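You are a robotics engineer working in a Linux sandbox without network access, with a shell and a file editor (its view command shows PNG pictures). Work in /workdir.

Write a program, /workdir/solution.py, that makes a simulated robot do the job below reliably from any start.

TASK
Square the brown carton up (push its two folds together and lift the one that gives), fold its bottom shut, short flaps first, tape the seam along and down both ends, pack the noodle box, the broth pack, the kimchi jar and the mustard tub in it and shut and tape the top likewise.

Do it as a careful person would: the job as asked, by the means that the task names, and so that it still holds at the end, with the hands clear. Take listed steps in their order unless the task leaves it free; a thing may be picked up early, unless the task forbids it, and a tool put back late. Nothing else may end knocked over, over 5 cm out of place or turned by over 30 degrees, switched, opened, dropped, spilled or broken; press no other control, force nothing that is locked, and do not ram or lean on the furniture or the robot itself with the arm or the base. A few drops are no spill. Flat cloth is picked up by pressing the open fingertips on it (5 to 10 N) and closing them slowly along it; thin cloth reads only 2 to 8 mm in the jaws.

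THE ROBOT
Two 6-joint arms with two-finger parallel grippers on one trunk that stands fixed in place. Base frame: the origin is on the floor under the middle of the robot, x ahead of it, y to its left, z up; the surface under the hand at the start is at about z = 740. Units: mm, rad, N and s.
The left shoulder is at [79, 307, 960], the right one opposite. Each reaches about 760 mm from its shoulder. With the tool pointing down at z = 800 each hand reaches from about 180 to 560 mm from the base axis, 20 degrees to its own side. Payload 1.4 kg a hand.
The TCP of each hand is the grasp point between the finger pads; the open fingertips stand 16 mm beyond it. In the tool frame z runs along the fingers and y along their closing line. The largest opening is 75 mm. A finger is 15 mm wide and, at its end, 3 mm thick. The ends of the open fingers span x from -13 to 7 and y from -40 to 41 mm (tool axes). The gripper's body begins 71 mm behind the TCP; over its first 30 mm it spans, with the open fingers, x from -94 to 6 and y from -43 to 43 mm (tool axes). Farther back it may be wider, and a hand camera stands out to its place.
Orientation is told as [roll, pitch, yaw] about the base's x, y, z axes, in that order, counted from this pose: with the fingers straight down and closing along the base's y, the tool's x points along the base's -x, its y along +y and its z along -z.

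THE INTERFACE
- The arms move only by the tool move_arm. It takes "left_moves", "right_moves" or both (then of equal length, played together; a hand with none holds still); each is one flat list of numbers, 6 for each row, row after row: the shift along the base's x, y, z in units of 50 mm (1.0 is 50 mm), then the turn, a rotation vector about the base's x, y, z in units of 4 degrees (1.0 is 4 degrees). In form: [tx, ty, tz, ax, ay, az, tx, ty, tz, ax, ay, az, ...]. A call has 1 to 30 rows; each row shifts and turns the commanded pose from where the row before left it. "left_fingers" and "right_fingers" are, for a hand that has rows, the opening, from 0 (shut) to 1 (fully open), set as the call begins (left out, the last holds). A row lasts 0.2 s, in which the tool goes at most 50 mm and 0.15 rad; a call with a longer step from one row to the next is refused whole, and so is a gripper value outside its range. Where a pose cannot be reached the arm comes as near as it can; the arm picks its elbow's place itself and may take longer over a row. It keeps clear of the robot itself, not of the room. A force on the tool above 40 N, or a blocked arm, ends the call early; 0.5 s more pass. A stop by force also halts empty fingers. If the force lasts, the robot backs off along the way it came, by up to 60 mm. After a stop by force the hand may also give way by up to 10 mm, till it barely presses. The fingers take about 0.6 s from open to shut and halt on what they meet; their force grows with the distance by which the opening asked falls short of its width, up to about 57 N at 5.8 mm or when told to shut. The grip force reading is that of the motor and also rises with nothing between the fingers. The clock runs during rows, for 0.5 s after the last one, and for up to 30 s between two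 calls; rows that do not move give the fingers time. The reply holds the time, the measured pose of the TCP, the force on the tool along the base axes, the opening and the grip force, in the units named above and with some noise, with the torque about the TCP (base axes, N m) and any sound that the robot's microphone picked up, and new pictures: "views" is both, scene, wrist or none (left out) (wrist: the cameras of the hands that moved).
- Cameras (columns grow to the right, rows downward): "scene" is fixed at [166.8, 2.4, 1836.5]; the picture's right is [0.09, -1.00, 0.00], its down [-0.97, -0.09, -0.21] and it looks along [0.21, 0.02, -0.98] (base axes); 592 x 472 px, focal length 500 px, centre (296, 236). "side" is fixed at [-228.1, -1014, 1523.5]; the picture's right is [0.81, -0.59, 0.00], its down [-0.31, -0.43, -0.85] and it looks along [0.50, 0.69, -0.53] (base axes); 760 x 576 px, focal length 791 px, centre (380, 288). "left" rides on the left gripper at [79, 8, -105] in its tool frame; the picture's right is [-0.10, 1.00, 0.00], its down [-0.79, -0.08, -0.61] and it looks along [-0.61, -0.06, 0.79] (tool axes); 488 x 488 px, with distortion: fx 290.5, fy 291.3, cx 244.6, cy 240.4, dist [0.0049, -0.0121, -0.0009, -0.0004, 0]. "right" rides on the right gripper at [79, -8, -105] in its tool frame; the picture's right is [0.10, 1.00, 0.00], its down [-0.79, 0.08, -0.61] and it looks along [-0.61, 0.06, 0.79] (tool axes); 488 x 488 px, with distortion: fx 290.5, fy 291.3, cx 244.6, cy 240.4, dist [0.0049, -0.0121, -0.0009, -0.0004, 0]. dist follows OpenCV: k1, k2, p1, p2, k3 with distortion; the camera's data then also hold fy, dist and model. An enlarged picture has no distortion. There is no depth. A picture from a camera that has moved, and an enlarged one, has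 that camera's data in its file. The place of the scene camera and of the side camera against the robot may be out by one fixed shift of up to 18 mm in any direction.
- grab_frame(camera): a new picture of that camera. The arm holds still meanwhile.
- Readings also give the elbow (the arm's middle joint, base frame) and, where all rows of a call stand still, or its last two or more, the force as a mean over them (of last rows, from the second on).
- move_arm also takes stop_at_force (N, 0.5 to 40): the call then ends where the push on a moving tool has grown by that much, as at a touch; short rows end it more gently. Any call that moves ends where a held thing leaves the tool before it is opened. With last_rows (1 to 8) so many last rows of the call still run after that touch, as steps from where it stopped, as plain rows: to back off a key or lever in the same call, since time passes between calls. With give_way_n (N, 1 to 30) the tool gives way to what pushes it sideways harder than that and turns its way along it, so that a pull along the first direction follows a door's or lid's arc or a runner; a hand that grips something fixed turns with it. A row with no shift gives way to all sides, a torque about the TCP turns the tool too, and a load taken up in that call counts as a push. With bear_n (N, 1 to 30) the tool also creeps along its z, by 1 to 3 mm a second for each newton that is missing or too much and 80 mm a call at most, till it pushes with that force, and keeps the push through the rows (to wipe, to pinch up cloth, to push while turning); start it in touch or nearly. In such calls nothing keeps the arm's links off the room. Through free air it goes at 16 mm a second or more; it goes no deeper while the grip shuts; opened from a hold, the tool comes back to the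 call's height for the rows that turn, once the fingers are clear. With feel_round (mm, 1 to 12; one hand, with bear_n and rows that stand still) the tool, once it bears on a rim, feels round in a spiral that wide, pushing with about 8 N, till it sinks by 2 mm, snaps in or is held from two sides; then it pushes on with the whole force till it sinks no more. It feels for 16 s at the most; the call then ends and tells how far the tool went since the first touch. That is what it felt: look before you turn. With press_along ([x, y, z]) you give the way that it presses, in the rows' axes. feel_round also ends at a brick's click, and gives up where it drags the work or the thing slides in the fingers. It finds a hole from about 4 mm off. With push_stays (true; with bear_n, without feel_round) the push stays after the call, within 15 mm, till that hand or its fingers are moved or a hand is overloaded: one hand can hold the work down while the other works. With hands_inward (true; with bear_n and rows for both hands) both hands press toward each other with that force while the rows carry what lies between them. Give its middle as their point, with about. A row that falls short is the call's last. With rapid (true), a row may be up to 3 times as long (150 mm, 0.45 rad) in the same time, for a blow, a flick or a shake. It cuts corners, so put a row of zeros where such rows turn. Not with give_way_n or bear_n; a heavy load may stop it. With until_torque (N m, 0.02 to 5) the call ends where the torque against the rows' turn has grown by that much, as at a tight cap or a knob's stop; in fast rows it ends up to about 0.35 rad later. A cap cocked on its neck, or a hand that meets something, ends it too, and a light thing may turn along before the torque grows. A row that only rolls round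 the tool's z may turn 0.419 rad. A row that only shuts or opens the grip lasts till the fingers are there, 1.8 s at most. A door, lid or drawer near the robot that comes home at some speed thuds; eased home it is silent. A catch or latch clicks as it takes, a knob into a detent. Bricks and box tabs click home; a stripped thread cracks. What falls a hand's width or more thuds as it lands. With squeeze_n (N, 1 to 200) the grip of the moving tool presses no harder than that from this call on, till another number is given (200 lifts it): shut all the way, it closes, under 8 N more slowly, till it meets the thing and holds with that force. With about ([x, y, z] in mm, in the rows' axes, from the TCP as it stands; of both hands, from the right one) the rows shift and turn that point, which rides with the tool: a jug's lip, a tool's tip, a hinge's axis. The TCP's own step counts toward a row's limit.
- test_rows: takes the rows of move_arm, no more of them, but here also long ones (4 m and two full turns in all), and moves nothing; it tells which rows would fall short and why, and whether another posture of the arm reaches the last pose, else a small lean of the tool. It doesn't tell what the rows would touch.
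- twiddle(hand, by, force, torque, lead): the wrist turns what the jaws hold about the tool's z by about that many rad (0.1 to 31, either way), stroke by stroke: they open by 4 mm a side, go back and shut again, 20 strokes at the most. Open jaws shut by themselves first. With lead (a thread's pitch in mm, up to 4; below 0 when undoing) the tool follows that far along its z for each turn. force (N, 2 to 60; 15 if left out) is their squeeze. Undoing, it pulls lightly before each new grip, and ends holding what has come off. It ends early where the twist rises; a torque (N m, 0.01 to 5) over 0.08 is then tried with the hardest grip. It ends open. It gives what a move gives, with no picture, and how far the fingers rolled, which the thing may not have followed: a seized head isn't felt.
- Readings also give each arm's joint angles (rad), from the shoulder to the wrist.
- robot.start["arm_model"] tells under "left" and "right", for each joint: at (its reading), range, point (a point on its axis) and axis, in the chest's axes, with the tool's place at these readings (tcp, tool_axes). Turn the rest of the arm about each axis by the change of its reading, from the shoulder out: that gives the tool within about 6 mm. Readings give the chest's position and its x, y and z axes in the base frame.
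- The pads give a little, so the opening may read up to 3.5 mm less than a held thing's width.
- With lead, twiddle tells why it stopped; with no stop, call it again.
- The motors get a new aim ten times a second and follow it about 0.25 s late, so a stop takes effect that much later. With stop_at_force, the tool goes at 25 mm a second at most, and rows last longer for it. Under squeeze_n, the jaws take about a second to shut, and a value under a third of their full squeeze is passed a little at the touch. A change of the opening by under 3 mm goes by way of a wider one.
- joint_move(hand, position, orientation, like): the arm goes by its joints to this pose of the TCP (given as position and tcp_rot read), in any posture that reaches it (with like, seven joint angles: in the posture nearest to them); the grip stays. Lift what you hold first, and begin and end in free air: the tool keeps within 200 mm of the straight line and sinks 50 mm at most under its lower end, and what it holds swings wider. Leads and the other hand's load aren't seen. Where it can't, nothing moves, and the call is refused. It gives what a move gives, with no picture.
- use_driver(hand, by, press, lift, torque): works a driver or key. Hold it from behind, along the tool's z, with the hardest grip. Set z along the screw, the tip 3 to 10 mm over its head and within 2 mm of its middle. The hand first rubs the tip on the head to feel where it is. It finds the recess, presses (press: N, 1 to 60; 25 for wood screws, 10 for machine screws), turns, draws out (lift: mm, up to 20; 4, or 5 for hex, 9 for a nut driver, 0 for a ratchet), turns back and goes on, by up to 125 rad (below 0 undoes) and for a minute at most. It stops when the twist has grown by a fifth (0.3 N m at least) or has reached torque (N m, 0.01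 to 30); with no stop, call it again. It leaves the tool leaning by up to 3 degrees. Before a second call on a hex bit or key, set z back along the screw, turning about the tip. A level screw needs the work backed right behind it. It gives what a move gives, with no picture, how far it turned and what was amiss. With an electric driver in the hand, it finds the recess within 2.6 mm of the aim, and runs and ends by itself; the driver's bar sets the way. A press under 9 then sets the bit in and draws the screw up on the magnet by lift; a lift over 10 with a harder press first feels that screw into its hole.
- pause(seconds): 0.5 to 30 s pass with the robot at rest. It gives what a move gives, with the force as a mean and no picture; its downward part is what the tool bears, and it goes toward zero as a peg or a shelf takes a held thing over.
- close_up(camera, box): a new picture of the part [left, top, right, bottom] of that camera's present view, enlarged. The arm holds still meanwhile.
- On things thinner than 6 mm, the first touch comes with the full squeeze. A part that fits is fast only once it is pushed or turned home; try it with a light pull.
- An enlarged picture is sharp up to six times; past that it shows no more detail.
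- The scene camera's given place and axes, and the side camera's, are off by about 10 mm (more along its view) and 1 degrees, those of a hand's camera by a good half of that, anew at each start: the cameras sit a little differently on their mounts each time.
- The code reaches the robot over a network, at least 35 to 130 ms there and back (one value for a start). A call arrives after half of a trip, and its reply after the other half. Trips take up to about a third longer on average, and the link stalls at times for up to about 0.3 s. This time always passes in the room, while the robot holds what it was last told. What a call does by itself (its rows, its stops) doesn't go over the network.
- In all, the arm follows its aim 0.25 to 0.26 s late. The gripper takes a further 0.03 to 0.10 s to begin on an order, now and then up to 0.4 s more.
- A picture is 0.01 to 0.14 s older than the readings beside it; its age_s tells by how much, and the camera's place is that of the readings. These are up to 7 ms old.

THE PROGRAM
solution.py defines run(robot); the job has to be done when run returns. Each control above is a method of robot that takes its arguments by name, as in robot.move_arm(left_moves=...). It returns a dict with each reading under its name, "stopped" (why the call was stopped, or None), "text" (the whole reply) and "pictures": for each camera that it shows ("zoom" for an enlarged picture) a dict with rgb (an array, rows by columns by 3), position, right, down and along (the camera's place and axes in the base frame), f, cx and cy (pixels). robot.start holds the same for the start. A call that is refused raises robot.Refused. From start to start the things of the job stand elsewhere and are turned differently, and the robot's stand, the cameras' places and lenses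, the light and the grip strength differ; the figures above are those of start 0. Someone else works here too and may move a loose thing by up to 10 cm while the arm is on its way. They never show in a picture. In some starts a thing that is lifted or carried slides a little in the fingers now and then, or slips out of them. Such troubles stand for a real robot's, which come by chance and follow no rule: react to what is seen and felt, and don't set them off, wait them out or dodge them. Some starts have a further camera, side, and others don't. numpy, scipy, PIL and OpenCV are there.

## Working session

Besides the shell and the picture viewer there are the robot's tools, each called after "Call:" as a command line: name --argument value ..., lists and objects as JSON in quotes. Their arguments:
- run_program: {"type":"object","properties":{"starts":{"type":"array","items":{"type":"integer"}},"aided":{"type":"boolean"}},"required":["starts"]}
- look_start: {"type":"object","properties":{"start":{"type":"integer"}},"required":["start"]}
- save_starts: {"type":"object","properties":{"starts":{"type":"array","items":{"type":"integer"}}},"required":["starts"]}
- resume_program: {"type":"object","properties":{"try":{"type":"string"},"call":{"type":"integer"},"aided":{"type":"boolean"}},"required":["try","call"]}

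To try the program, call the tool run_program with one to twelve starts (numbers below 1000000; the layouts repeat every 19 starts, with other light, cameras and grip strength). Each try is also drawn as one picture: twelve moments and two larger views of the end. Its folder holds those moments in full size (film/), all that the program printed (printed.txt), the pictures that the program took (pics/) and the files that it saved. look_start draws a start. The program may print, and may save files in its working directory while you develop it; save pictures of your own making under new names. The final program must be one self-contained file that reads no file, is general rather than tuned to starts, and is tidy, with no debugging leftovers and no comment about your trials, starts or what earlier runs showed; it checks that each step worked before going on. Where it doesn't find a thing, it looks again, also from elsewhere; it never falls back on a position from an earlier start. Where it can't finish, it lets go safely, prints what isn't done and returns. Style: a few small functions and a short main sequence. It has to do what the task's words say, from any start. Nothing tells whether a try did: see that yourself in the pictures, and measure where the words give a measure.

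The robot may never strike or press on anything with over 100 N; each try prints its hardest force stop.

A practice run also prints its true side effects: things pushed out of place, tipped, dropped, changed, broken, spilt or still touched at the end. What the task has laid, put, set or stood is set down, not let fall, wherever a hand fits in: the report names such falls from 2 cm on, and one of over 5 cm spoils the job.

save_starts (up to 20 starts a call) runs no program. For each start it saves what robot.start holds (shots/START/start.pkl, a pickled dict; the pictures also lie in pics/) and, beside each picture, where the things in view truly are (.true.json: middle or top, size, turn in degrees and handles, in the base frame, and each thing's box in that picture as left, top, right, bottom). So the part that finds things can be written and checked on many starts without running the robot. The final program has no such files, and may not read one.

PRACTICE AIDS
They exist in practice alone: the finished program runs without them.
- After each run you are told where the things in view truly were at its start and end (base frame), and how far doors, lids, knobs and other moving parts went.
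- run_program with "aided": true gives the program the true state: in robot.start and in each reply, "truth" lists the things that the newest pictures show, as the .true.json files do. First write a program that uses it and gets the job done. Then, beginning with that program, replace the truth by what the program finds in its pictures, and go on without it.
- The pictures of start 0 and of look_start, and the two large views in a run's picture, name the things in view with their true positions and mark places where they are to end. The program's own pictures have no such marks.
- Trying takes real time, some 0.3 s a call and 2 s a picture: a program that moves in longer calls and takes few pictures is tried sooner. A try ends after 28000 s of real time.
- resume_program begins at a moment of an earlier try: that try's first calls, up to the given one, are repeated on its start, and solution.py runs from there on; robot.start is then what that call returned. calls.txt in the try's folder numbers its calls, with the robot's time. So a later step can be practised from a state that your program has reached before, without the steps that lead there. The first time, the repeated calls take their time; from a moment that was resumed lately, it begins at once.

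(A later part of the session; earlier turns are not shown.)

Call:
run_program --starts '[114,115,116,117,118,119,120,121,122,123,124,125]' --aided false

```text
start 114: the program ran to its end; ended at 1202 s after 539 calls; force stops 0; side effects: none; picture: runs/088_start114/film.png
truly, at the start (base frame, mm): noodle box middle [392.0, 62.0, 757.0], turned -1.0 degrees; brown carton inside top [400.0, -180.0, 818.0], turned -107.0 degrees; broth pack middle [307.0, -72.0, 772.0], turned 24.0 degrees; kimchi jar middle [460.0, -22.0, 770.0], turned -100.0 degrees; mustard tub middle [569.0, -18.0, 760.0], turned 170.0 degrees; tie ring middle [358.0, 385.0, 746.0], turned -45.0 degrees; brown carton back bottom flap middle [314.0, -310.0, 751.0], turned to 0.0 degrees (shut 90.0, open 0.0); brown carton front bottom flap middle [358.0, -167.0, 742.0], turned to 0.0 degrees (shut 90.0, open 0.0); brown carton left bottom flap middle [372.0, -135.0, 748.0], turned to 0.0 degrees (shut 90.0, open 0.0); brown carton right bottom flap middle [307.0, -345.0, 744.0], turned to -0.0 degrees (shut 90.0, open 0.0); brown carton back wall middle [403.0, -338.0, 751.0], turned to 178.0 degrees (shut 90.0, open 0.0); splash pan middle [375.0, 210.0, 749.0], turned -78.0 degrees; brown carton left wall middle [458.0, -162.0, 748.0], turned to 2.0 degrees (shut 90.0, open 0.0); brown carton right wall middle [393.0, -372.0, 744.0], turned to 2.0 degrees (shut 90.0, open 0.0); cup washer foot middle [535.0, 335.0, 759.0], turned -90.0 degrees; brown carton back top flap middle [493.0, -366.0, 751.0], turned to 0.0 degrees (shut 90.0, open 0.0)
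truly, at the end (base frame, mm): brown carton middle [451.0, -105.0, 797.0], turned -39.0 degrees; noodle box middle [416.0, -152.0, 764.0], turned 135.0 degrees; brown carton inside top [403.0, -165.0, 748.0], turned -39.0 degrees; broth pack middle [378.0, -193.0, 777.0], turned -46.0 degrees; kimchi jar middle [414.0, -155.0, 811.0], turned 39.0 degrees; mustard tub middle [381.0, -197.0, 829.0], turned 59.0 degrees; tie ring middle [358.0, 385.0, 746.0], turned -45.0 degrees; brown carton back wall middle [359.0, -228.0, 797.0], turned to 92.6 degrees (shut 90.0, open 0.0); brown carton back top flap middle [383.0, -199.0, 853.0], turned to 90.3 degrees (shut 90.0, open 0.0); red tape gun middle [508.0, -585.0, 769.0], turned 1.0 degrees; brown carton right top flap middle [462.0, -215.0, 845.0], turned to 95.5 degrees (shut 90.0, open 0.0)
truly, parts that move: brown carton back bottom flap turns from 90 (shut) to 0 (open) degrees: 0 at the start, -31.5 to 90.6 on the way, 90 at the end; brown carton front bottom flap turns from 90 (shut) to 0 (open) degrees: 0 at the start, -0.3 to 90.7 on the way, 90 at the end; brown carton left bottom flap turns from 90 (shut) to 0 (open) degrees: 0 at the start, 0 to 161 on the way, 89.7 at the end; brown carton right bottom flap turns from 90 (shut) to 0 (open) degrees: -0 at the start, -0 to 157.4 on the way, 89.7 at the end; brown carton back wall turns from 90 (shut) to 0 (open) degrees: 178 at the start, 45 to 178 on the way, 92.6 at the end; brown carton left wall turns from 90 (shut) to 0 (open) degrees: 2 at the start, 2 to 135.1 on the way, 87.4 at the end; brown carton right wall turns from 90 (shut) to 0 (open) degrees: 2 at the start, 2 to 135.1 on the way, 87.4 at the end; brown carton back top flap turns from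 90 (shut) to 0 (open) degrees: 0 at the start, -1.9 to 90.5 on the way, 90.3 at the end

start 115: the program ran to its end; ended at 1163 s after 539 calls; force stops 0; side effects: none; picture: runs/088_start115/film.png
truly, at the start (base frame, mm): brown carton middle [355.0, -78.0, 742.0], turned -73.0 degrees; noodle box middle [334.0, 205.0, 757.0], turned 17.0 degrees; brown carton inside top [307.0, -93.0, 818.0], turned -73.0 degrees; broth pack middle [284.0, 83.0, 772.0], turned -2.0 degrees; kimchi jar middle [368.0, 99.0, 770.0], turned 83.0 degrees; mustard tub middle [506.0, 127.0, 760.0], turned 123.0 degrees; brown carton front bottom flap middle [265.0, -107.0, 742.0], turned to 0.0 degrees (shut 90.0, open 0.0); brown carton left bottom flap middle [258.0, -72.0, 748.0], turned to 0.0 degrees (shut 90.0, open 0.0); brown carton left wall middle [344.0, -45.0, 748.0], turned to 2.0 degrees (shut 90.0, open 0.0); brown carton back bottom flap middle [310.0, -250.0, 751.0], turned to 0.0 degrees (shut 90.0, open 0.0); brown carton back wall middle [400.0, -221.0, 751.0], turned to 178.0 degrees (shut 90.0, open 0.0); brown carton left top flap middle [430.0, -18.0, 748.0], turned to 0.0 degrees (shut 90.0, open 0.0); brown carton front top flap middle [444.0, -50.0, 742.0], turned to 0.0 degrees (shut 90.0, open 0.0); brown carton right bottom flap middle [324.0, -282.0, 744.0], turned to -0.0 degrees (shut 90.0, open 0.0); brown carton right wall middle [410.0, -255.0, 744.0], turned to 2.0 degrees (shut 90.0, open 0.0); brown carton back top flap middle [489.0, -193.0, 751.0], turned to 0.0 degrees (shut 90.0, open 0.0)
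truly, at the end (base frame, mm): brown carton middle [456.0, -96.0, 797.0], turned -40.0 degrees; noodle box middle [418.0, -139.0, 764.0], turned -39.0 degrees; brown carton inside top [407.0, -155.0, 748.0], turned -40.0 degrees; broth pack middle [378.0, -186.0, 775.0], turned 143.0 degrees; kimchi jar middle [422.0, -139.0, 811.0], turned 63.0 degrees; mustard tub middle [386.0, -184.0, 827.0], turned 12.0 degrees; tie ring middle [308.0, 535.0, 746.0], turned -45.0 degrees; splash pan middle [325.0, 360.0, 749.0], turned -78.0 degrees; pickled radish pot middle [205.0, -795.0, 763.0], turned -90.0 degrees; kimchi pot middle [115.0, -795.0, 763.0], turned -90.0 degrees; red tape gun middle [438.0, -431.0, 769.0], turned -3.0 degrees; bean sprout pot middle [295.0, -795.0, 763.0], turned -90.0 degrees; brown carton back wall middle [363.0, -218.0, 797.0], turned to 92.6 degrees (shut 90.0, open 0.0); cup washer foot middle [485.0, 485.0, 759.0], turned -90.0 degrees; brown carton back top flap middle [387.0, -189.0, 853.0], turned to 90.2 degrees (shut 90.0, open 0.0); seaweed pot middle [205.0, -885.0, 763.0], turned -90.0 degrees
truly, parts that move: brown carton front bottom flap turns from 90 (shut) to 0 (open) degrees: 0 at the start, -1.4 to 90.7 on the way, 90 at the end; brown carton left bottom flap turns from 90 (shut) to 0 (open) degrees: 0 at the start, 0 to 160.1 on the way, 89.7 at the end; brown carton left wall turns from 90 (shut) to 0 (open) degrees: 2 at the start, 2 to 135 on the way, 87.4 at the end; brown carton back bottom flap turns from 90 (shut) to 0 (open) degrees: 0 at the start, -34 to 90.6 on the way, 90 at the end; brown carton back wall turns from 90 (shut) to 0 (open) degrees: 178 at the start, 45 to 178 on the way, 92.6 at the end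; brown carton left top flap turns from 90 (shut) to 0 (open) degrees: 0 at the start, -0.8 to 152.5 on the way, 92 at the end; brown carton front top flap turns from 90 (shut) to 0 (open) degrees: 0 at the start, -31.5 to 90.4 on the way, 90.4 at the end; brown carton right bottom flap turns from 90 (shut) to 0 (open) degrees: -0 at the start, -0 to 160.5 on the way, 89.7 at the end

start 116: the program ran to its end; ended at 1157 s after 517 calls; force stops 0; side effects: none; picture: runs/088_start116/film.png
truly, at the start (base frame, mm): brown carton middle [384.0, -237.0, 742.0], turned -85.0 degrees; noodle box middle [444.0, 47.0, 757.0], turned 0.0 degrees; brown carton inside top [335.0, -241.0, 818.0], turned -85.0 degrees; broth pack middle [268.0, -35.0, 772.0], turned -41.0 degrees; kimchi jar middle [452.0, -50.0, 770.0], turned -175.0 degrees; mustard tub middle [586.0, 57.0, 760.0], turned -150.0 degrees; tie ring middle [308.0, 385.0, 746.0], turned -45.0 degrees; splash pan middle [325.0, 210.0, 749.0], turned -78.0 degrees; cup washer foot middle [485.0, 335.0, 759.0], turned -90.0 degrees; brown carton back bottom flap middle [303.0, -394.0, 751.0], turned to 0.0 degrees (shut 90.0, open 0.0); brown carton front bottom flap middle [291.0, -244.0, 742.0], turned to 0.0 degrees (shut 90.0, open 0.0); brown carton left bottom flap middle [292.0, -209.0, 748.0], turned to 0.0 degrees (shut 90.0, open 0.0); brown carton back wall middle [397.0, -386.0, 751.0], turned to 178.0 degrees (shut 90.0, open 0.0); brown carton left wall middle [381.0, -202.0, 748.0], turned to 2.0 degrees (shut 90.0, open 0.0); brown carton back top flap middle [490.0, -378.0, 751.0], turned to 0.0 degrees (shut 90.0, open 0.0); brown carton front top flap middle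 [478.0, -229.0, 742.0], turned to 0.0 degrees (shut 90.0, open 0.0)
truly, at the end (base frame, mm): brown carton middle [450.0, -108.0, 797.0], turned -36.0 degrees; noodle box middle [413.0, -147.0, 764.0], turned -35.0 degrees; brown carton inside top [405.0, -171.0, 748.0], turned -36.0 degrees; broth pack middle [379.0, -205.0, 777.0], turned -35.0 degrees; kimchi jar middle [418.0, -156.0, 811.0], turned 169.0 degrees; mustard tub middle [380.0, -206.0, 829.0], turned 105.0 degrees; tie ring middle [308.0, 385.0, 746.0], turned -45.0 degrees; red tape gun middle [463.0, -576.0, 769.0], turned 1.0 degrees; brown carton back wall middle [365.0, -237.0, 797.0], turned to 92.5 degrees (shut 90.0, open 0.0); brown carton back top flap middle [388.0, -206.0, 853.0], turned to 90.2 degrees (shut 90.0, open 0.0)
truly, parts that move: brown carton back bottom flap turns from 90 (shut) to 0 (open) degrees: 0 at the start, -31.2 to 90.5 on the way, 90 at the end; brown carton front bottom flap turns from 90 (shut) to 0 (open) degrees: 0 at the start, 0 to 90.4 on the way, 90 at the end; brown carton left bottom flap turns from 90 (shut) to 0 (open) degrees: 0 at the start, 0 to 152.6 on the way, 89.7 at the end; brown carton back wall turns from 90 (shut) to 0 (open) degrees: 178 at the start, 45 to 178 on the way, 92.5 at the end; brown carton left wall turns from 90 (shut) to 0 (open) degrees: 2 at the start, 2 to 135 on the way, 87.5 at the end; brown carton back top flap turns from 90 (shut) to 0 (open) degrees: 0 at the start, -0.7 to 90.4 on the way, 90.2 at the end; brown carton front top flap turns from 90 (shut) to 0 (open) degrees: 0 at the start, -28 to 90.4 on the way, 90.4 at the end; brown carton left top flap turns from 90 (shut) to 0 (open) degrees: 0 at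 the start, -1.5 to 152.3 on the way, 91.8 at the end

start 117: the program ran to its end; ended at 1061 s after 494 calls; force stops 0; side effects: none; picture: runs/088_start117/film.png
truly, at the start (base frame, mm): brown carton middle [322.0, -197.0, 742.0], turned -68.0 degrees; noodle box middle [338.0, -7.0, 757.0], turned 1.0 degrees; brown carton inside top [276.0, -215.0, 818.0], turned -68.0 degrees; broth pack middle [545.0, 107.0, 772.0], turned -138.0 degrees; kimchi jar middle [426.0, 92.0, 770.0], turned 67.0 degrees; mustard tub middle [522.0, 223.0, 760.0], turned -3.0 degrees; tie ring middle [308.0, 435.0, 746.0], turned -45.0 degrees; brown carton back wall middle [379.0, -336.0, 751.0], turned to 178.0 degrees (shut 90.0, open 0.0); splash pan middle [325.0, 260.0, 749.0], turned -78.0 degrees; brown carton left wall middle [309.0, -164.0, 748.0], turned to 2.0 degrees (shut 90.0, open 0.0); brown carton back bottom flap middle [292.0, -371.0, 751.0], turned to 0.0 degrees (shut 90.0, open 0.0); brown carton front bottom flap middle [235.0, -232.0, 742.0], turned to 0.0 degrees (shut 90.0, open 0.0); brown carton back top flap middle [466.0, -300.0, 751.0], turned to 0.0 degrees (shut 90.0, open 0.0); brown carton left bottom flap middle [226.0, -198.0, 748.0], turned to 0.0 degrees (shut 90.0, open 0.0); cup washer foot middle [485.0, 385.0, 759.0], turned -90.0 degrees; brown carton front top flap middle [409.0, -162.0, 742.0], turned to 0.0 degrees (shut 90.0, open 0.0)
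truly, at the end (base frame, mm): brown carton middle [453.0, -99.0, 797.0], turned -40.0 degrees; noodle box middle [419.0, -143.0, 764.0], turned 139.0 degrees; brown carton inside top [403.0, -158.0, 748.0], turned -40.0 degrees; broth pack middle [377.0, -187.0, 775.0], turned 139.0 degrees; kimchi jar middle [418.0, -139.0, 811.0], turned 51.0 degrees; mustard tub middle [383.0, -178.0, 827.0], turned -114.0 degrees; tie ring middle [308.0, 435.0, 746.0], turned -45.0 degrees; red tape gun middle [390.0, -522.0, 769.0], turned 6.0 degrees; brown carton back wall middle [359.0, -221.0, 797.0], turned to 92.5 degrees (shut 90.0, open 0.0); splash pan middle [325.0, 260.0, 749.0], turned -78.0 degrees; brown carton back top flap middle [383.0, -191.0, 853.0], turned to 90.2 degrees (shut 90.0, open 0.0); cup washer foot middle [485.0, 385.0, 759.0], turned -90.0 degrees
truly, parts that move: brown carton back wall turns from 90 (shut) to 0 (open) degrees: 178 at the start, 45 to 178 on the way, 92.5 at the end; brown carton left wall turns from 90 (shut) to 0 (open) degrees: 2 at the start, 2 to 135.1 on the way, 87.5 at the end; brown carton back bottom flap turns from 90 (shut) to 0 (open) degrees: 0 at the start, -32.6 to 90.7 on the way, 90 at the end; brown carton front bottom flap turns from 90 (shut) to 0 (open) degrees: 0 at the start, 0 to 90.6 on the way, 90 at the end; brown carton back top flap turns from 90 (shut) to 0 (open) degrees: 0 at the start, -0.8 to 90.5 on the way, 90.2 at the end; brown carton left bottom flap turns from 90 (shut) to 0 (open) degrees: 0 at the start, 0 to 161.6 on the way, 89.7 at the end; brown carton front top flap turns from 90 (shut) to 0 (open) degrees: 0 at the start, -30.2 to 90.5 on the way, 90.5 at the end; brown carton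 left top flap turns from 90 (shut) to 0 (open) degrees: 0 at the start, -1.1 to 160.6 on the way, 96.9 at the end
Mishap: the kimchi jar is not where it was

start 118: the program ran to its end; ended at 1056 s after 498 calls; force stops 0; side effects: none; picture: runs/088_start118/film.png
truly, at the start (base frame, mm): brown carton middle [415.0, -172.0, 742.0], turned -103.0 degrees; noodle box middle [443.0, 39.0, 757.0], turned 176.0 degrees; brown carton inside top [366.0, -161.0, 818.0], turned -103.0 degrees; broth pack middle [626.0, 5.0, 772.0], turned 102.0 degrees; kimchi jar middle [528.0, 176.0, 770.0], turned 160.0 degrees; mustard tub middle [299.0, 38.0, 760.0], turned 73.0 degrees; brown carton left bottom flap middle [335.0, -118.0, 748.0], turned to 0.0 degrees (shut 90.0, open 0.0); brown carton front bottom flap middle [323.0, -152.0, 742.0], turned to 0.0 degrees (shut 90.0, open 0.0); brown carton left wall middle [422.0, -138.0, 748.0], turned to 2.0 degrees (shut 90.0, open 0.0); brown carton back bottom flap middle [290.0, -298.0, 751.0], turned to 0.0 degrees (shut 90.0, open 0.0); brown carton back wall middle [382.0, -318.0, 751.0], turned to 178.0 degrees (shut 90.0, open 0.0); brown carton left top flap middle [510.0, -158.0, 748.0], turned to 0.0 degrees (shut 90.0, open 0.0); brown carton front top flap middle [506.0, -193.0, 742.0], turned to 0.0 degrees (shut 90.0, open 0.0); brown carton right bottom flap middle [286.0, -333.0, 744.0], turned to -0.0 degrees (shut 90.0, open 0.0); splash pan middle [375.0, 260.0, 749.0], turned -78.0 degrees; brown carton right wall middle [374.0, -353.0, 744.0], turned to 2.0 degrees (shut 90.0, open 0.0)
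truly, at the end (base frame, mm): brown carton middle [440.0, -105.0, 797.0], turned -36.0 degrees; noodle box middle [410.0, -147.0, 764.0], turned 145.0 degrees; brown carton inside top [396.0, -168.0, 748.0], turned -36.0 degrees; broth pack middle [375.0, -192.0, 777.0], turned -36.0 degrees; kimchi jar middle [409.0, -148.0, 811.0], turned 145.0 degrees; mustard tub middle [380.0, -191.0, 829.0], turned 126.0 degrees; tie ring middle [358.0, 435.0, 746.0], turned -45.0 degrees; red tape gun middle [437.0, -548.0, 769.0], turned 8.0 degrees; brown carton back wall middle [356.0, -234.0, 797.0], turned to 92.6 degrees (shut 90.0, open 0.0); brown carton back top flap middle [378.0, -203.0, 853.0], turned to 90.1 degrees (shut 90.0, open 0.0); splash pan middle [375.0, 260.0, 749.0], turned -78.0 degrees; kimchi pot middle [165.0, -895.0, 763.0], turned -90.0 degrees
truly, parts that move: brown carton left bottom flap turns from 90 (shut) to 0 (open) degrees: 0 at the start, 0 to 155.3 on the way, 89.7 at the end; brown carton front bottom flap turns from 90 (shut) to 0 (open) degrees: 0 at the start, 0 to 90.4 on the way, 90 at the end; brown carton left wall turns from 90 (shut) to 0 (open) degrees: 2 at the start, 2 to 135.1 on the way, 87.4 at the end; brown carton back bottom flap turns from 90 (shut) to 0 (open) degrees: 0 at the start, -33.8 to 90.5 on the way, 90 at the end; brown carton back wall turns from 90 (shut) to 0 (open) degrees: 178 at the start, 45 to 178 on the way, 92.6 at the end; brown carton left top flap turns from 90 (shut) to 0 (open) degrees: 0 at the start, -1.5 to 152.4 on the way, 91.9 at the end; brown carton front top flap turns from 90 (shut) to 0 (open) degrees: 0 at the start, -31.5 to 90.4 on the way, 90.4 at the end; brown carton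 right bottom flap turns from 90 (shut) to 0 (open) degrees: -0 at the start, -0 to 158.8 on the way, 89.7 at the end

start 119: the program ran to its end; ended at 1136 s after 518 calls; force stops 0; side effects: none; picture: runs/088_start119/film.png
truly, at the start (base frame, mm): brown carton middle [441.0, -66.0, 742.0], turned -87.0 degrees; noodle box middle [378.0, 217.0, 757.0], turned -6.0 degrees; brown carton inside top [391.0, -68.0, 818.0], turned -87.0 degrees; broth pack middle [317.0, 136.0, 772.0], turned -85.0 degrees; kimchi jar middle [607.0, 116.0, 770.0], turned 74.0 degrees; mustard tub middle [513.0, 119.0, 760.0], turned 41.0 degrees; brown carton front bottom flap middle [347.0, -70.0, 742.0], turned to 0.0 degrees (shut 90.0, open 0.0); brown carton left bottom flap middle [349.0, -35.0, 748.0], turned to 0.0 degrees (shut 90.0, open 0.0); brown carton back bottom flap middle [354.0, -220.0, 751.0], turned to 0.0 degrees (shut 90.0, open 0.0); brown carton left wall middle [439.0, -31.0, 748.0], turned to 2.0 degrees (shut 90.0, open 0.0); brown carton right bottom flap middle [359.0, -255.0, 744.0], turned to -0.0 degrees (shut 90.0, open 0.0); brown carton back wall middle [448.0, -216.0, 751.0], turned to 178.0 degrees (shut 90.0, open 0.0); brown carton right wall middle [449.0, -251.0, 744.0], turned to 2.0 degrees (shut 90.0, open 0.0); brown carton left top flap middle [529.0, -27.0, 748.0], turned to 0.0 degrees (shut 90.0, open 0.0); brown carton front top flap middle [535.0, -62.0, 742.0], turned to 0.0 degrees (shut 90.0, open 0.0); brown carton back top flap middle [541.0, -212.0, 751.0], turned to 0.0 degrees (shut 90.0, open 0.0)
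truly, at the end (base frame, mm): brown carton middle [446.0, -102.0, 797.0], turned -35.0 degrees; noodle box middle [407.0, -143.0, 764.0], turned -36.0 degrees; brown carton inside top [402.0, -164.0, 748.0], turned -35.0 degrees; broth pack middle [373.0, -196.0, 777.0], turned -34.0 degrees; kimchi jar middle [413.0, -148.0, 811.0], turned 58.0 degrees; mustard tub middle [375.0, -194.0, 829.0], turned 155.0 degrees; tie ring middle [358.0, 535.0, 746.0], turned -45.0 degrees; kimchi pot middle [165.0, -795.0, 763.0], turned -90.0 degrees; pickled radish pot middle [255.0, -795.0, 763.0], turned -90.0 degrees; red tape gun middle [436.0, -445.0, 769.0], turned 4.0 degrees; splash pan middle [375.0, 360.0, 749.0], turned -78.0 degrees; bean sprout pot middle [345.0, -795.0, 763.0], turned -90.0 degrees; brown carton back wall middle [359.0, -228.0, 797.0], turned to 90.7 degrees (shut 90.0, open 0.0); brown carton back top flap middle [381.0, -197.0, 853.0], turned to 90.4 degrees (shut 90.0, open 0.0); black bean pot middle [165.0, -885.0, 763.0], turned -90.0 degrees; seaweed pot middle [255.0, -885.0, 763.0], turned -90.0 degrees
truly, parts that move: brown carton front bottom flap turns from 90 (shut) to 0 (open) degrees: 0 at the start, 0 to 90.7 on the way, 90 at the end; brown carton left bottom flap turns from 90 (shut) to 0 (open) degrees: 0 at the start, 0 to 155.8 on the way, 89.7 at the end; brown carton back bottom flap turns from 90 (shut) to 0 (open) degrees: 0 at the start, -35.7 to 90.9 on the way, 90 at the end; brown carton left wall turns from 90 (shut) to 0 (open) degrees: 2 at the start, 2 to 135 on the way, 89.3 at the end; brown carton right bottom flap turns from 90 (shut) to 0 (open) degrees: -0 at the start, -0 to 154.1 on the way, 89.7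 at the end; brown carton back wall turns from 90 (shut) to 0 (open) degrees: 178 at the start, 45 to 178 on the way, 90.7 at the end; brown carton right wall turns from 90 (shut) to 0 (open) degrees: 2 at the start, 2 to 135 on the way, 89.3 at the end; brown carton left top flap turns from 90 (shut) to 0 (open) degrees: 0 at the start, 0 to 151.3 on the way, 95.1 at the end
Mishap: the broth pack is not where it was

start 120: the program ran to its end; ended at 1109 s after 534 calls; force stops 0; side effects: none; picture: runs/088_start120/film.png
truly, at the start (base frame, mm): brown carton middle [396.0, -35.0, 742.0], turned -90.0 degrees; noodle box middle [411.0, 259.0, 757.0], turned -8.0 degrees; brown carton inside top [346.0, -35.0, 818.0], turned -90.0 degrees; broth pack middle [429.0, 158.0, 772.0], turned -113.0 degrees; kimchi jar middle [604.0, 205.0, 770.0], turned -64.0 degrees; mustard tub middle [568.0, 332.0, 760.0], turned -113.0 degrees; brown carton front bottom flap middle [302.0, -35.0, 742.0], turned to 0.0 degrees (shut 90.0, open 0.0); brown carton left bottom flap middle [306.0, 0.0, 748.0], turned to 0.0 degrees (shut 90.0, open 0.0); brown carton back bottom flap middle [301.0, -185.0, 751.0], turned to 0.0 degrees (shut 90.0, open 0.0); brown carton left wall middle [396.0, 0.0, 748.0], turned to 2.0 degrees (shut 90.0, open 0.0); brown carton back wall middle [395.0, -185.0, 751.0], turned to 178.0 degrees (shut 90.0, open 0.0); brown carton left top flap middle [486.0, -1.0, 748.0], turned to 0.0 degrees (shut 90.0, open 0.0); brown carton front top flap middle [490.0, -36.0, 742.0], turned to 0.0 degrees (shut 90.0, open 0.0); brown carton back top flap middle [489.0, -186.0, 751.0], turned to 0.0 degrees (shut 90.0, open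 0.0); splash pan middle [375.0, 410.0, 749.0], turned -78.0 degrees
truly, at the end (base frame, mm): brown carton middle [443.0, -76.0, 797.0], turned -36.0 degrees; noodle box middle [406.0, -115.0, 764.0], turned 144.0 degrees; brown carton inside top [399.0, -138.0, 748.0], turned -36.0 degrees; broth pack middle [373.0, -164.0, 775.0], turned 148.0 degrees; kimchi jar middle [406.0, -111.0, 811.0], turned -78.0 degrees; mustard tub middle [373.0, -161.0, 827.0], turned 4.0 degrees; kimchi pot middle [165.0, -745.0, 763.0], turned -90.0 degrees; tie ring middle [358.0, 585.0, 746.0], turned -45.0 degrees; pickled radish pot middle [255.0, -745.0, 763.0], turned -90.0 degrees; splash pan middle [375.0, 410.0, 749.0], turned -78.0 degrees; bean sprout pot middle [345.0, -745.0, 763.0], turned -90.0 degrees; black bean pot middle [165.0, -835.0, 763.0], turned -90.0 degrees; seaweed pot middle [255.0, -835.0, 763.0], turned -90.0 degrees; brown carton back wall middle [349.0, -197.0, 797.0], turned to 87.9 degrees (shut 90.0, open 0.0); spinach pot middle [345.0, -835.0, 763.0], turned -90.0 degrees; brown carton back top flap middle [372.0, -166.0, 853.0], turned to 90.3 degrees (shut 90.0, open 0.0)
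truly, parts that move: brown carton front bottom flap turns from 90 (shut) to 0 (open) degrees: 0 at the start, 0 to 90.5 on the way, 90 at the end; brown carton left bottom flap turns from 90 (shut) to 0 (open) degrees: 0 at the start, 0 to 153.7 on the way, 89.7 at the end; brown carton back bottom flap turns from 90 (shut) to 0 (open) degrees: 0 at the start, -27.2 to 90.5 on the way, 90 at the end; brown carton left wall turns from 90 (shut) to 0 (open) degrees: 2 at the start, 2 to 135 on the way, 92.1 at the end; brown carton back wall turns from 90 (shut) to 0 (open) degrees: 178 at the start, 45 to 178 on the way, 87.9 at the end; brown carton left top flap turns from 90 (shut) to 0 (open) degrees: 0 at the start, -1.5 to 152.2 on the way, 91.8 at the end; brown carton front top flap turns from 90 (shut) to 0 (open) degrees: 0 at the start, -25.8 to 90.5 on the way, 90.5 at the end; brown carton back top flap turns from 90 (shut) to 0 (open) degrees: 0 at the start, -1.2 to 90.4 on the way, 90.3 at the end
Mishap: stopped in row 7 (right hand): the held thing left the tool; the commanded pose is now the measured one

start 121: the program ran to its end; ended at 1248 s after 570 calls; force stops 0; side effects: none; picture: runs/088_start121/film.png
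truly, at the start (base frame, mm): noodle box middle [385.0, 100.0, 757.0], turned -2.0 degrees; brown carton inside top [400.0, -175.0, 818.0], turned -90.0 degrees; broth pack middle [310.0, -22.0, 772.0], turned 151.0 degrees; kimchi jar middle [523.0, 57.0, 770.0], turned 16.0 degrees; mustard tub middle [563.0, 163.0, 760.0], turned 17.0 degrees; tie ring middle [358.0, 435.0, 746.0], turned -45.0 degrees; brown carton back bottom flap middle [356.0, -325.0, 751.0], turned to 0.0 degrees (shut 90.0, open 0.0); brown carton front bottom flap middle [356.0, -175.0, 742.0], turned to 0.0 degrees (shut 90.0, open 0.0); brown carton left bottom flap middle [360.0, -140.0, 748.0], turned to 0.0 degrees (shut 90.0, open 0.0); brown carton right bottom flap middle [360.0, -360.0, 744.0], turned to -0.0 degrees (shut 90.0, open 0.0); brown carton back wall middle [450.0, -325.0, 751.0], turned to 178.0 degrees (shut 90.0, open 0.0); splash pan middle [375.0, 260.0, 749.0], turned -78.0 degrees; brown carton left wall middle [450.0, -140.0, 748.0], turned to 2.0 degrees (shut 90.0, open 0.0); brown carton right wall middle [450.0, -360.0, 744.0], turned to 2.0 degrees (shut 90.0, open 0.0); cup washer foot middle [535.0, 385.0, 759.0], turned -90.0 degrees; brown carton back top flap middle [544.0, -325.0, 751.0], turned to 0.0 degrees (shut 90.0, open 0.0)
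truly, at the end (base frame, mm): brown carton middle [466.0, -106.0, 797.0], turned -42.0 degrees; noodle box middle [431.0, -150.0, 764.0], turned 137.0 degrees; brown carton inside top [415.0, -163.0, 748.0], turned -42.0 degrees; broth pack middle [388.0, -193.0, 775.0], turned -42.0 degrees; kimchi jar middle [434.0, -151.0, 811.0], turned -6.0 degrees; mustard tub middle [395.0, -189.0, 827.0], turned -93.0 degrees; tie ring middle [358.0, 435.0, 746.0], turned -45.0 degrees; red tape gun middle [468.0, -554.0, 769.0], turned 7.0 degrees; brown carton back wall middle [368.0, -224.0, 797.0], turned to 92.6 degrees (shut 90.0, open 0.0); splash pan middle [375.0, 260.0, 749.0], turned -78.0 degrees; brown carton back top flap middle [394.0, -196.0, 853.0], turned to 90.3 degrees (shut 90.0, open 0.0)
truly, parts that move: brown carton back bottom flap turns from 90 (shut) to 0 (open) degrees: 0 at the start, -36.2 to 90.7 on the way, 90 at the end; brown carton front bottom flap turns from 90 (shut) to 0 (open) degrees: 0 at the start, -1.4 to 90.6 on the way, 90 at the end; brown carton left bottom flap turns from 90 (shut) to 0 (open) degrees: 0 at the start, 0 to 161.3 on the way, 89.7 at the end; brown carton right bottom flap turns from 90 (shut) to 0 (open) degrees: -0 at the start, -0 to 159.7 on the way, 89.7 at the end; brown carton back wall turns from 90 (shut) to 0 (open) degrees: 178 at the start, 45 to 178 on the way, 92.6 at the end; brown carton left wall turns from 90 (shut) to 0 (open) degrees: 2 at the start, 2 to 135 on the way, 87.4 at the end; brown carton right wall turns from 90 (shut) to 0 (open) degrees: 2 at the start, 2 to 135 on the way, 87.4 at the end; brown carton back top flap turns from 90 (shut) to 0 (open) degrees: 0 at the start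, -0.4 to 90.5 on the way, 90.3 at the end
Mishap: stopped in row 8 (left hand): the held thing left the tool; the commanded pose is now the measured one
Mishap: the noodle box is not where it was
Mishap: stopped in row 8 (left hand): the held thing left the tool; the commanded pose is now the measured one
Mishap: stopped in row 7 (right hand): the held thing left the tool; the commanded pose is now the measured one

start 122: the program ran to its end; ended at 1031 s after 500 calls; force stops 0; side effects: none; picture: runs/088_start122/film.png
truly, at the start (base frame, mm): brown carton middle [305.0, -16.0, 742.0], turned -78.0 degrees; noodle box middle [541.0, 229.0, 757.0], turned -3.0 degrees; brown carton inside top [256.0, -26.0, 818.0], turned -78.0 degrees; broth pack middle [497.0, 374.0, 772.0], turned 139.0 degrees; kimchi jar middle [381.0, 232.0, 770.0], turned -80.0 degrees; mustard tub middle [250.0, 254.0, 760.0], turned 129.0 degrees; brown carton left wall middle [297.0, 19.0, 748.0], turned to 2.0 degrees (shut 90.0, open 0.0); brown carton front bottom flap middle [213.0, -36.0, 742.0], turned to 0.0 degrees (shut 90.0, open 0.0); brown carton left bottom flap middle [209.0, 0.0, 748.0], turned to 0.0 degrees (shut 90.0, open 0.0); brown carton back wall middle [336.0, -162.0, 751.0], turned to 178.0 degrees (shut 90.0, open 0.0); brown carton back bottom flap middle [245.0, -182.0, 751.0], turned to 0.0 degrees (shut 90.0, open 0.0); brown carton left top flap middle [385.0, 38.0, 748.0], turned to 0.0 degrees (shut 90.0, open 0.0); brown carton front top flap middle [396.0, 4.0, 742.0], turned to 0.0 degrees (shut 90.0, open 0.0); brown carton right wall middle [344.0, -197.0, 744.0], turned to 2.0 degrees (shut 90.0, open 0.0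); brown carton right bottom flap middle [256.0, -216.0, 744.0], turned to -0.0 degrees (shut 90.0, open 0.0); splash pan middle [325.0, 410.0, 749.0], turned -78.0 degrees
truly, at the end (base frame, mm): brown carton middle [449.0, -21.0, 797.0], turned -34.0 degrees; noodle box middle [420.0, -67.0, 764.0], turned -36.0 degrees; brown carton inside top [405.0, -84.0, 748.0], turned -34.0 degrees; broth pack middle [379.0, -119.0, 777.0], turned -36.0 degrees; kimchi jar middle [415.0, -64.0, 811.0], turned -114.0 degrees; mustard tub middle [384.0, -117.0, 829.0], turned -136.0 degrees; tie ring middle [308.0, 585.0, 746.0], turned -45.0 degrees; splash pan middle [325.0, 410.0, 749.0], turned -78.0 degrees; pickled radish pot middle [205.0, -745.0, 763.0], turned -90.0 degrees; kimchi pot middle [115.0, -745.0, 763.0], turned -90.0 degrees; bean sprout pot middle [295.0, -745.0, 763.0], turned -90.0 degrees; red tape gun middle [407.0, -366.0, 769.0], turned 9.0 degrees; seaweed pot middle [205.0, -835.0, 763.0], turned -90.0 degrees; black bean pot middle [115.0, -835.0, 763.0], turned -90.0 degrees; cup washer foot middle [485.0, 535.0, 759.0], turned -90.0 degrees; spinach pot middle [295.0, -835.0, 763.0], turned -90.0 degrees
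truly, parts that move: brown carton left wall turns from 90 (shut) to 0 (open) degrees: 2 at the start, 2 to 135 on the way, 87.4 at the end; brown carton front bottom flap turns from 90 (shut) to 0 (open) degrees: 0 at the start, -1.4 to 90.5 on the way, 90 at the end; brown carton left bottom flap turns from 90 (shut) to 0 (open) degrees: 0 at the start, 0 to 159.8 on the way, 89.7 at the end; brown carton back wall turns from 90 (shut) to 0 (open) degrees: 178 at the start, 45 to 178 on the way, 92.6 at the end; brown carton back bottom flap turns from 90 (shut) to 0 (open) degrees: 0 at the start, -37.9 to 90.5 on the way, 90 at the end; brown carton left top flap turns from 90 (shut) to 0 (open) degrees: 0 at the start, -1.5 to 160.2 on the way, 96.7 at the end; brown carton front top flap turns from 90 (shut) to 0 (open) degrees: 0 at the start, -39 to 90.5 on the way, 90.5 at the end; brown carton right wall turns from 90 (shut) to 0 (open) degrees: 2 at the start, 2 to 135 on the way, 87.4 at the end

start 123: the program ran to its end; ended at 1175 s after 536 calls; force stops 0; side effects: none; picture: runs/088_start123/film.png
truly, at the start (base frame, mm): brown carton middle [452.0, -174.0, 742.0], turned -90.0 degrees; noodle box middle [439.0, 121.0, 757.0], turned 1.0 degrees; brown carton inside top [402.0, -175.0, 818.0], turned -90.0 degrees; broth pack middle [373.0, 21.0, 772.0], turned -75.0 degrees; kimchi jar middle [485.0, -4.0, 770.0], turned -62.0 degrees; mustard tub middle [613.0, 77.0, 760.0], turned 56.0 degrees; brown carton left bottom flap middle [362.0, -140.0, 748.0], turned to 0.0 degrees (shut 90.0, open 0.0); brown carton front bottom flap middle [358.0, -175.0, 742.0], turned to 0.0 degrees (shut 90.0, open 0.0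); tie ring middle [358.0, 435.0, 746.0], turned -45.0 degrees; brown carton back bottom flap middle [359.0, -325.0, 751.0], turned to 0.0 degrees (shut 90.0, open 0.0); brown carton left wall middle [452.0, -139.0, 748.0], turned to 2.0 degrees (shut 90.0, open 0.0); brown carton back wall middle [453.0, -324.0, 751.0], turned to 178.0 degrees (shut 90.0, open 0.0); brown carton right bottom flap middle [363.0, -360.0, 744.0], turned to -0.0 degrees (shut 90.0, open 0.0); splash pan middle [375.0, 260.0, 749.0], turned -78.0 degrees; brown carton right wall middle [453.0, -360.0, 744.0], turned to 2.0 degrees (shut 90.0, open 0.0); brown carton left top flap middle [542.0, -139.0, 748.0], turned to 0.0 degrees (shut 90.0, open 0.0)
truly, at the end (base frame, mm): brown carton middle [459.0, -114.0, 797.0], turned -41.0 degrees; noodle box middle [421.0, -148.0, 764.0], turned -39.0 degrees; brown carton inside top [409.0, -172.0, 748.0], turned -41.0 degrees; broth pack middle [383.0, -202.0, 775.0], turned -38.0 degrees; kimchi jar middle [428.0, -157.0, 811.0], turned -97.0 degrees; mustard tub middle [385.0, -196.0, 827.0], turned -54.0 degrees; tie ring middle [358.0, 435.0, 746.0], turned -45.0 degrees; red tape gun middle [430.0, -509.0, 769.0], turned 12.0 degrees; splash pan middle [375.0, 260.0, 749.0], turned -78.0 degrees; brown carton back wall middle [364.0, -235.0, 797.0], turned to 92.6 degrees (shut 90.0, open 0.0); brown carton back top flap middle [389.0, -206.0, 853.0], turned to 90.3 degrees (shut 90.0, open 0.0); kimchi pot middle [165.0, -895.0, 763.0], turned -90.0 degrees; pickled radish pot middle [255.0, -895.0, 763.0], turned -90.0 degrees
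truly, parts that move: brown carton left bottom flap turns from 90 (shut) to 0 (open) degrees: 0 at the start, 0 to 161.6 on the way, 89.7 at the end; brown carton front bottom flap turns from 90 (shut) to 0 (open) degrees: 0 at the start, -1.4 to 90.5 on the way, 90 at the end; brown carton back bottom flap turns from 90 (shut) to 0 (open) degrees: 0 at the start, -36.4 to 90.4 on the way, 90 at the end; brown carton left wall turns from 90 (shut) to 0 (open) degrees: 2 at the start, 2 to 135 on the way, 87.4 at the end; brown carton back wall turns from 90 (shut) to 0 (open) degrees: 178 at the start, 45 to 178 on the way, 92.6 at the end; brown carton right bottom flap turns from 90 (shut) to 0 (open) degrees: -0 at the start, -0 to 152.2 on the way, 89.7 at the end; brown carton right wall turns from 90 (shut) to 0 (open) degrees: 2 at the start, 2 to 135 on the way, 87.4 at the end; brown carton left top flap turns from 90 (shut) to 0 (open) degrees: 0 at the start, -1.5 to 152.4 on the way, 91.9 at the end
Mishap: stopped in row 8 (right hand): the held thing left the tool; the commanded pose is now the measured one

start 124: the program ran to its end; ended at 1300 s after 603 calls; force stops 0; side effects: none; picture: runs/088_start124/film.png
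truly, at the start (base frame, mm): brown carton middle [450.0, -175.0, 742.0], turned -90.0 degrees; noodle box middle [396.0, 88.0, 757.0], turned 0.0 degrees; brown carton inside top [400.0, -175.0, 818.0], turned -90.0 degrees; broth pack middle [619.0, 63.0, 772.0], turned -35.0 degrees; kimchi jar middle [408.0, -4.0, 770.0], turned -122.0 degrees; mustard tub middle [546.0, 166.0, 760.0], turned 133.0 degrees; brown carton front bottom flap middle [356.0, -175.0, 742.0], turned to 0.0 degrees (shut 90.0, open 0.0); brown carton left bottom flap middle [360.0, -140.0, 748.0], turned to 0.0 degrees (shut 90.0, open 0.0); brown carton back bottom flap middle [356.0, -325.0, 751.0], turned to 0.0 degrees (shut 90.0, open 0.0); brown carton left wall middle [450.0, -140.0, 748.0], turned to 2.0 degrees (shut 90.0, open 0.0); brown carton back wall middle [450.0, -325.0, 751.0], turned to 178.0 degrees (shut 90.0, open 0.0); tie ring middle [358.0, 435.0, 746.0], turned -45.0 degrees; brown carton left top flap middle [540.0, -140.0, 748.0], turned to 0.0 degrees (shut 90.0, open 0.0); brown carton front top flap middle [544.0, -175.0, 742.0], turned to 0.0 degrees (shut 90.0, open 0.0); brown carton back top flap middle [544.0, -325.0, 751.0], turned to 0.0 degrees (shut 90.0, open 0.0); splash pan middle [375.0, 260.0, 749.0], turned -78.0 degrees
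truly, at the end (base frame, mm): brown carton middle [443.0, -111.0, 797.0], turned -32.0 degrees; noodle box middle [404.0, -153.0, 764.0], turned -32.0 degrees; brown carton inside top [402.0, -177.0, 748.0], turned -32.0 degrees; broth pack middle [376.0, -208.0, 775.0], turned 148.0 degrees; kimchi jar middle [406.0, -153.0, 811.0], turned -133.0 degrees; mustard tub middle [378.0, -207.0, 827.0], turned 32.0 degrees; tie ring middle [358.0, 435.0, 746.0], turned -45.0 degrees; red tape gun middle [453.0, -520.0, 769.0], turned 6.0 degrees; brown carton back wall middle [356.0, -238.0, 797.0], turned to 87.7 degrees (shut 90.0, open 0.0); brown carton back top flap middle [376.0, -206.0, 853.0], turned to 90.1 degrees (shut 90.0, open 0.0); splash pan middle [375.0, 260.0, 749.0], turned -78.0 degrees; kimchi pot middle [165.0, -895.0, 763.0], turned -90.0 degrees; brown carton left top flap middle [336.0, -137.0, 848.0], turned to 91.8 degrees (shut 90.0, open 0.0)
truly, parts that move: brown carton front bottom flap turns from 90 (shut) to 0 (open) degrees: 0 at the start, -3.2 to 90.5 on the way, 90 at the end; brown carton left bottom flap turns from 90 (shut) to 0 (open) degrees: 0 at the start, 0 to 152.6 on the way, 89.7 at the end; brown carton back bottom flap turns from 90 (shut) to 0 (open) degrees: 0 at the start, -30 to 90.6 on the way, 90 at the end; brown carton left wall turns from 90 (shut) to 0 (open) degrees: 2 at the start, 2 to 135.1 on the way, 92.3 at the end; brown carton back wall turns from 90 (shut) to 0 (open) degrees: 178 at the start, 45 to 178 on the way, 87.7 at the end; brown carton left top flap turns from 90 (shut) to 0 (open) degrees: 0 at the start, -0.8 to 152.2 on the way, 91.8 at the end; brown carton front top flap turns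 from 90 (shut) to 0 (open) degrees: 0 at the start, -27 to 90.4 on the way, 90.4 at the end; brown carton back top flap turns from 90 (shut) to 0 (open) degrees: 0 at the start, -0.9 to 90.4 on the way, 90.1 at the end
Mishap: stopped in row 18 (right hand): the held thing left the tool; the commanded pose is now the measured one
Mishap: the fingers missed the broth pack
Mishap: the broth pack is not where it was
Mishap: the fingers missed the broth pack
Mishap: the kimchi jar is not where it was

start 125: the program ran to its end; ended at 1112 s after 513 calls; force stops 0; side effects: none; picture: runs/088_start125/film.png
truly, at the start (base frame, mm): brown carton middle [315.0, -206.0, 742.0], turned -92.0 degrees; noodle box middle [350.0, 59.0, 757.0], turned -86.0 degrees; brown carton inside top [265.0, -204.0, 818.0], turned -92.0 degrees; broth pack middle [442.0, -8.0, 772.0], turned 45.0 degrees; kimchi jar middle [220.0, -1.0, 770.0], turned -58.0 degrees; mustard tub middle [429.0, 169.0, 760.0], turned -130.0 degrees; brown carton back wall middle [309.0, -356.0, 751.0], turned to 178.0 degrees (shut 90.0, open 0.0); brown carton back bottom flap middle [215.0, -352.0, 751.0], turned to 0.0 degrees (shut 90.0, open 0.0); brown carton front bottom flap middle [221.0, -203.0, 742.0], turned to 0.0 degrees (shut 90.0, open 0.0); brown carton right wall middle [308.0, -391.0, 744.0], turned to 2.0 degrees (shut 90.0, open 0.0); brown carton left wall middle [316.0, -171.0, 748.0], turned to 2.0 degrees (shut 90.0, open 0.0); brown carton right bottom flap middle [218.0, -388.0, 744.0], turned to -0.0 degrees (shut 90.0, open 0.0); brown carton left bottom flap middle [226.0, -168.0, 748.0], turned to 0.0 degrees (shut 90.0, open 0.0); brown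 carton back top flap middle [403.0, -360.0, 751.0], turned to 0.0 degrees (shut 90.0, open 0.0); brown carton front top flap middle [409.0, -210.0, 742.0], turned to 0.0 degrees (shut 90.0, open 0.0); brown carton right top flap middle [397.0, -395.0, 744.0], turned to -0.0 degrees (shut 90.0, open 0.0)
truly, at the end (base frame, mm): brown carton middle [465.0, -102.0, 797.0], turned -44.0 degrees; noodle box middle [431.0, -145.0, 764.0], turned -45.0 degrees; brown carton inside top [412.0, -158.0, 748.0], turned -44.0 degrees; kimchi jar middle [430.0, -146.0, 811.0], turned 78.0 degrees; mustard tub middle [389.0, -184.0, 827.0], turned 116.0 degrees; red tape gun middle [401.0, -544.0, 769.0], turned 2.0 degrees; splash pan middle [275.0, 260.0, 749.0], turned -78.0 degrees; cup washer foot middle [435.0, 385.0, 759.0], turned -90.0 degrees; brown carton back wall middle [363.0, -218.0, 797.0], turned to 92.6 degrees (shut 90.0, open 0.0); brown carton back top flap middle [390.0, -191.0, 853.0], turned to 90.2 degrees (shut 90.0, open 0.0)
truly, parts that move: brown carton back wall turns from 90 (shut) to 0 (open) degrees: 178 at the start, 45 to 178 on the way, 92.6 at the end; brown carton back bottom flap turns from 90 (shut) to 0 (open) degrees: 0 at the start, -34.4 to 90.6 on the way, 90 at the end; brown carton front bottom flap turns from 90 (shut) to 0 (open) degrees: 0 at the start, -1.4 to 90.6 on the way, 90 at the end; brown carton right wall turns from 90 (shut) to 0 (open) degrees: 2 at the start, 2 to 135 on the way, 87.4 at the end; brown carton left wall turns from 90 (shut) to 0 (open) degrees: 2 at the start, 2 to 135 on the way, 87.4 at the end; brown carton right bottom flap turns from 90 (shut) to 0 (open) degrees: -0 at the start,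 -0 to 155.8 on the way, 89.7 at the end; brown carton left bottom flap turns from 90 (shut) to 0 (open) degrees: 0 at the start, 0 to 160.8 on the way, 89.7 at the end; brown carton back top flap turns from 90 (shut) to 0 (open) degrees: 0 at the start, 0 to 90.4 on the way, 90.2 at the end
Mishap: stopped in row 17 (right hand): the held thing left the tool; the commanded pose is now the measured one
```

```bash
cd /workdir; cp solution.py old/solution_088.py; cat tools/tops.py; cat tools/ends.py; ls runs/088_start114 runs/088_start114/film; grep -c . runs/088_start114/calls.txt; head -c 600 runs/088_start114/calls.txt
```

```text
import sys,re,glob
for d in sorted(glob.glob('runs/%s_start*'%sys.argv[1])):
    out=[];cur=[]
    for l in open(d+'/moves.txt'):
        m=re.search(r'#(\d+) (\w+) .*ROLLER\[ *(-?\d+) +(-?\d+) +(-?\d+)\](.*)',l)
        if not m: continue
        n,f,a,b,z,rest=m.groups();a=int(a);z=int(z)
        h=re.search(r'heard: ([a-z, ]*)',rest); s=''.join(w.strip()[0] for w in h[1].split(',') if w.strip()) if h else ''
        if f in('roll','bear') :
            key = 'F' if a<-105 and z<0 else 'L' if a>108 and z<0 else 'T' if abs(int(b))<25 else None
            if key is None: continue
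            if cur and cur[-1][0]=='L' and key!='L': out.append(cur);cur=[]
            cur.append((key,a,z,s))
    out.append(cur)
    for c in out:
        F=[x for x in c if x[0]=='F']; T=[x for x in c if x[0]=='T']; L=[x for x in c if x[0]=='L']
        print(d[-2:], 'F',sum(x[3].count('r') for x in F),'T',sum(x[3].count('r') for x in T),[x[1] for x in T if x[3]], 'end',T[-1][1] if T else '', 'L a%s'%(L[-1][1] if L else ''),' '.join('%d%s'%(x[2],x[3]) for x in L if x[3]))
import re, sys, glob
for f in sorted(glob.glob('/workdir/runs/%s_start*/moves.txt' % sys.argv[1])):
    out = []; last = None
    for l in open(f):
        m = re.search(r'#(\d+) (\w+) .*ROLLER\[\s*(-?\d+)\s+(-?\d+)\s+(-?\d+)\]', l)
        if not m: continue
        a, b, z = map(int, m.groups()[2:]); kind = m[2]
        if kind in ('roll', 'bear') and abs(b) < 20 and z < 2 and abs(a) > 100:
            side = 'F' if a < 0 else 'L'
            if last != (side, int(m[1]) - 1): out.append('\n   %s#%s a%d:' % (side, m[1], a))
            last = (side, int(m[1])); h = re.search(r'heard: ([a-z, ]+)', l)
            out.append('%s%d%s' % ('b' if kind == 'bear' else '', z, '(' + ''.join(w.strip()[0] for w in h[1].split(',')) + ')' if h else ''))
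    print(f.split('/')[3], ' '.join(out))
runs/088_start114:
calls.txt
film
film.png
pics
printed.txt
solution.py

runs/088_start114/film:
00_0s.png
01_47s.png
02_133s.png
03_206s.png
04_302s.png
05_392s.png
06_581s.png
07_675s.png
08_789s.png
09_885s.png
10_1047s.png
11_1202s.png
539
1 3.8 s move_arm
2 3.9 s grab_frame
3 10.6 s move_arm
4 11.6 s move_arm
5 11.6 s grab_frame
6 12.6 s move_arm
7 19.2 s move_arm
8 19.3 s grab_frame
9 22.6 s move_arm
10 22.7 s grab_frame
11 23.9 s move_arm
12 32.5 s move_arm
13 32.5 s grab_frame
14 34.1 s move_arm
15 34.1 s grab_frame
16 35.1 s move_arm
17 36.9 s move_arm
18 39.5 s move_arm
19 44.3 s move_arm
20 46.7 s move_arm
21 49.0 s move_arm
22 50.2 s move_arm
23 51.4 s move_arm
24 52.4 s move_arm
25 57.8 s move_arm
26 57.8 s grab_frame
27 86.2 s move_arm
28 86.2 s grab_frame
29 87.7 s move_arm
30 87.7 s grab_frame
31 88.7 s move_arm
32 8
```

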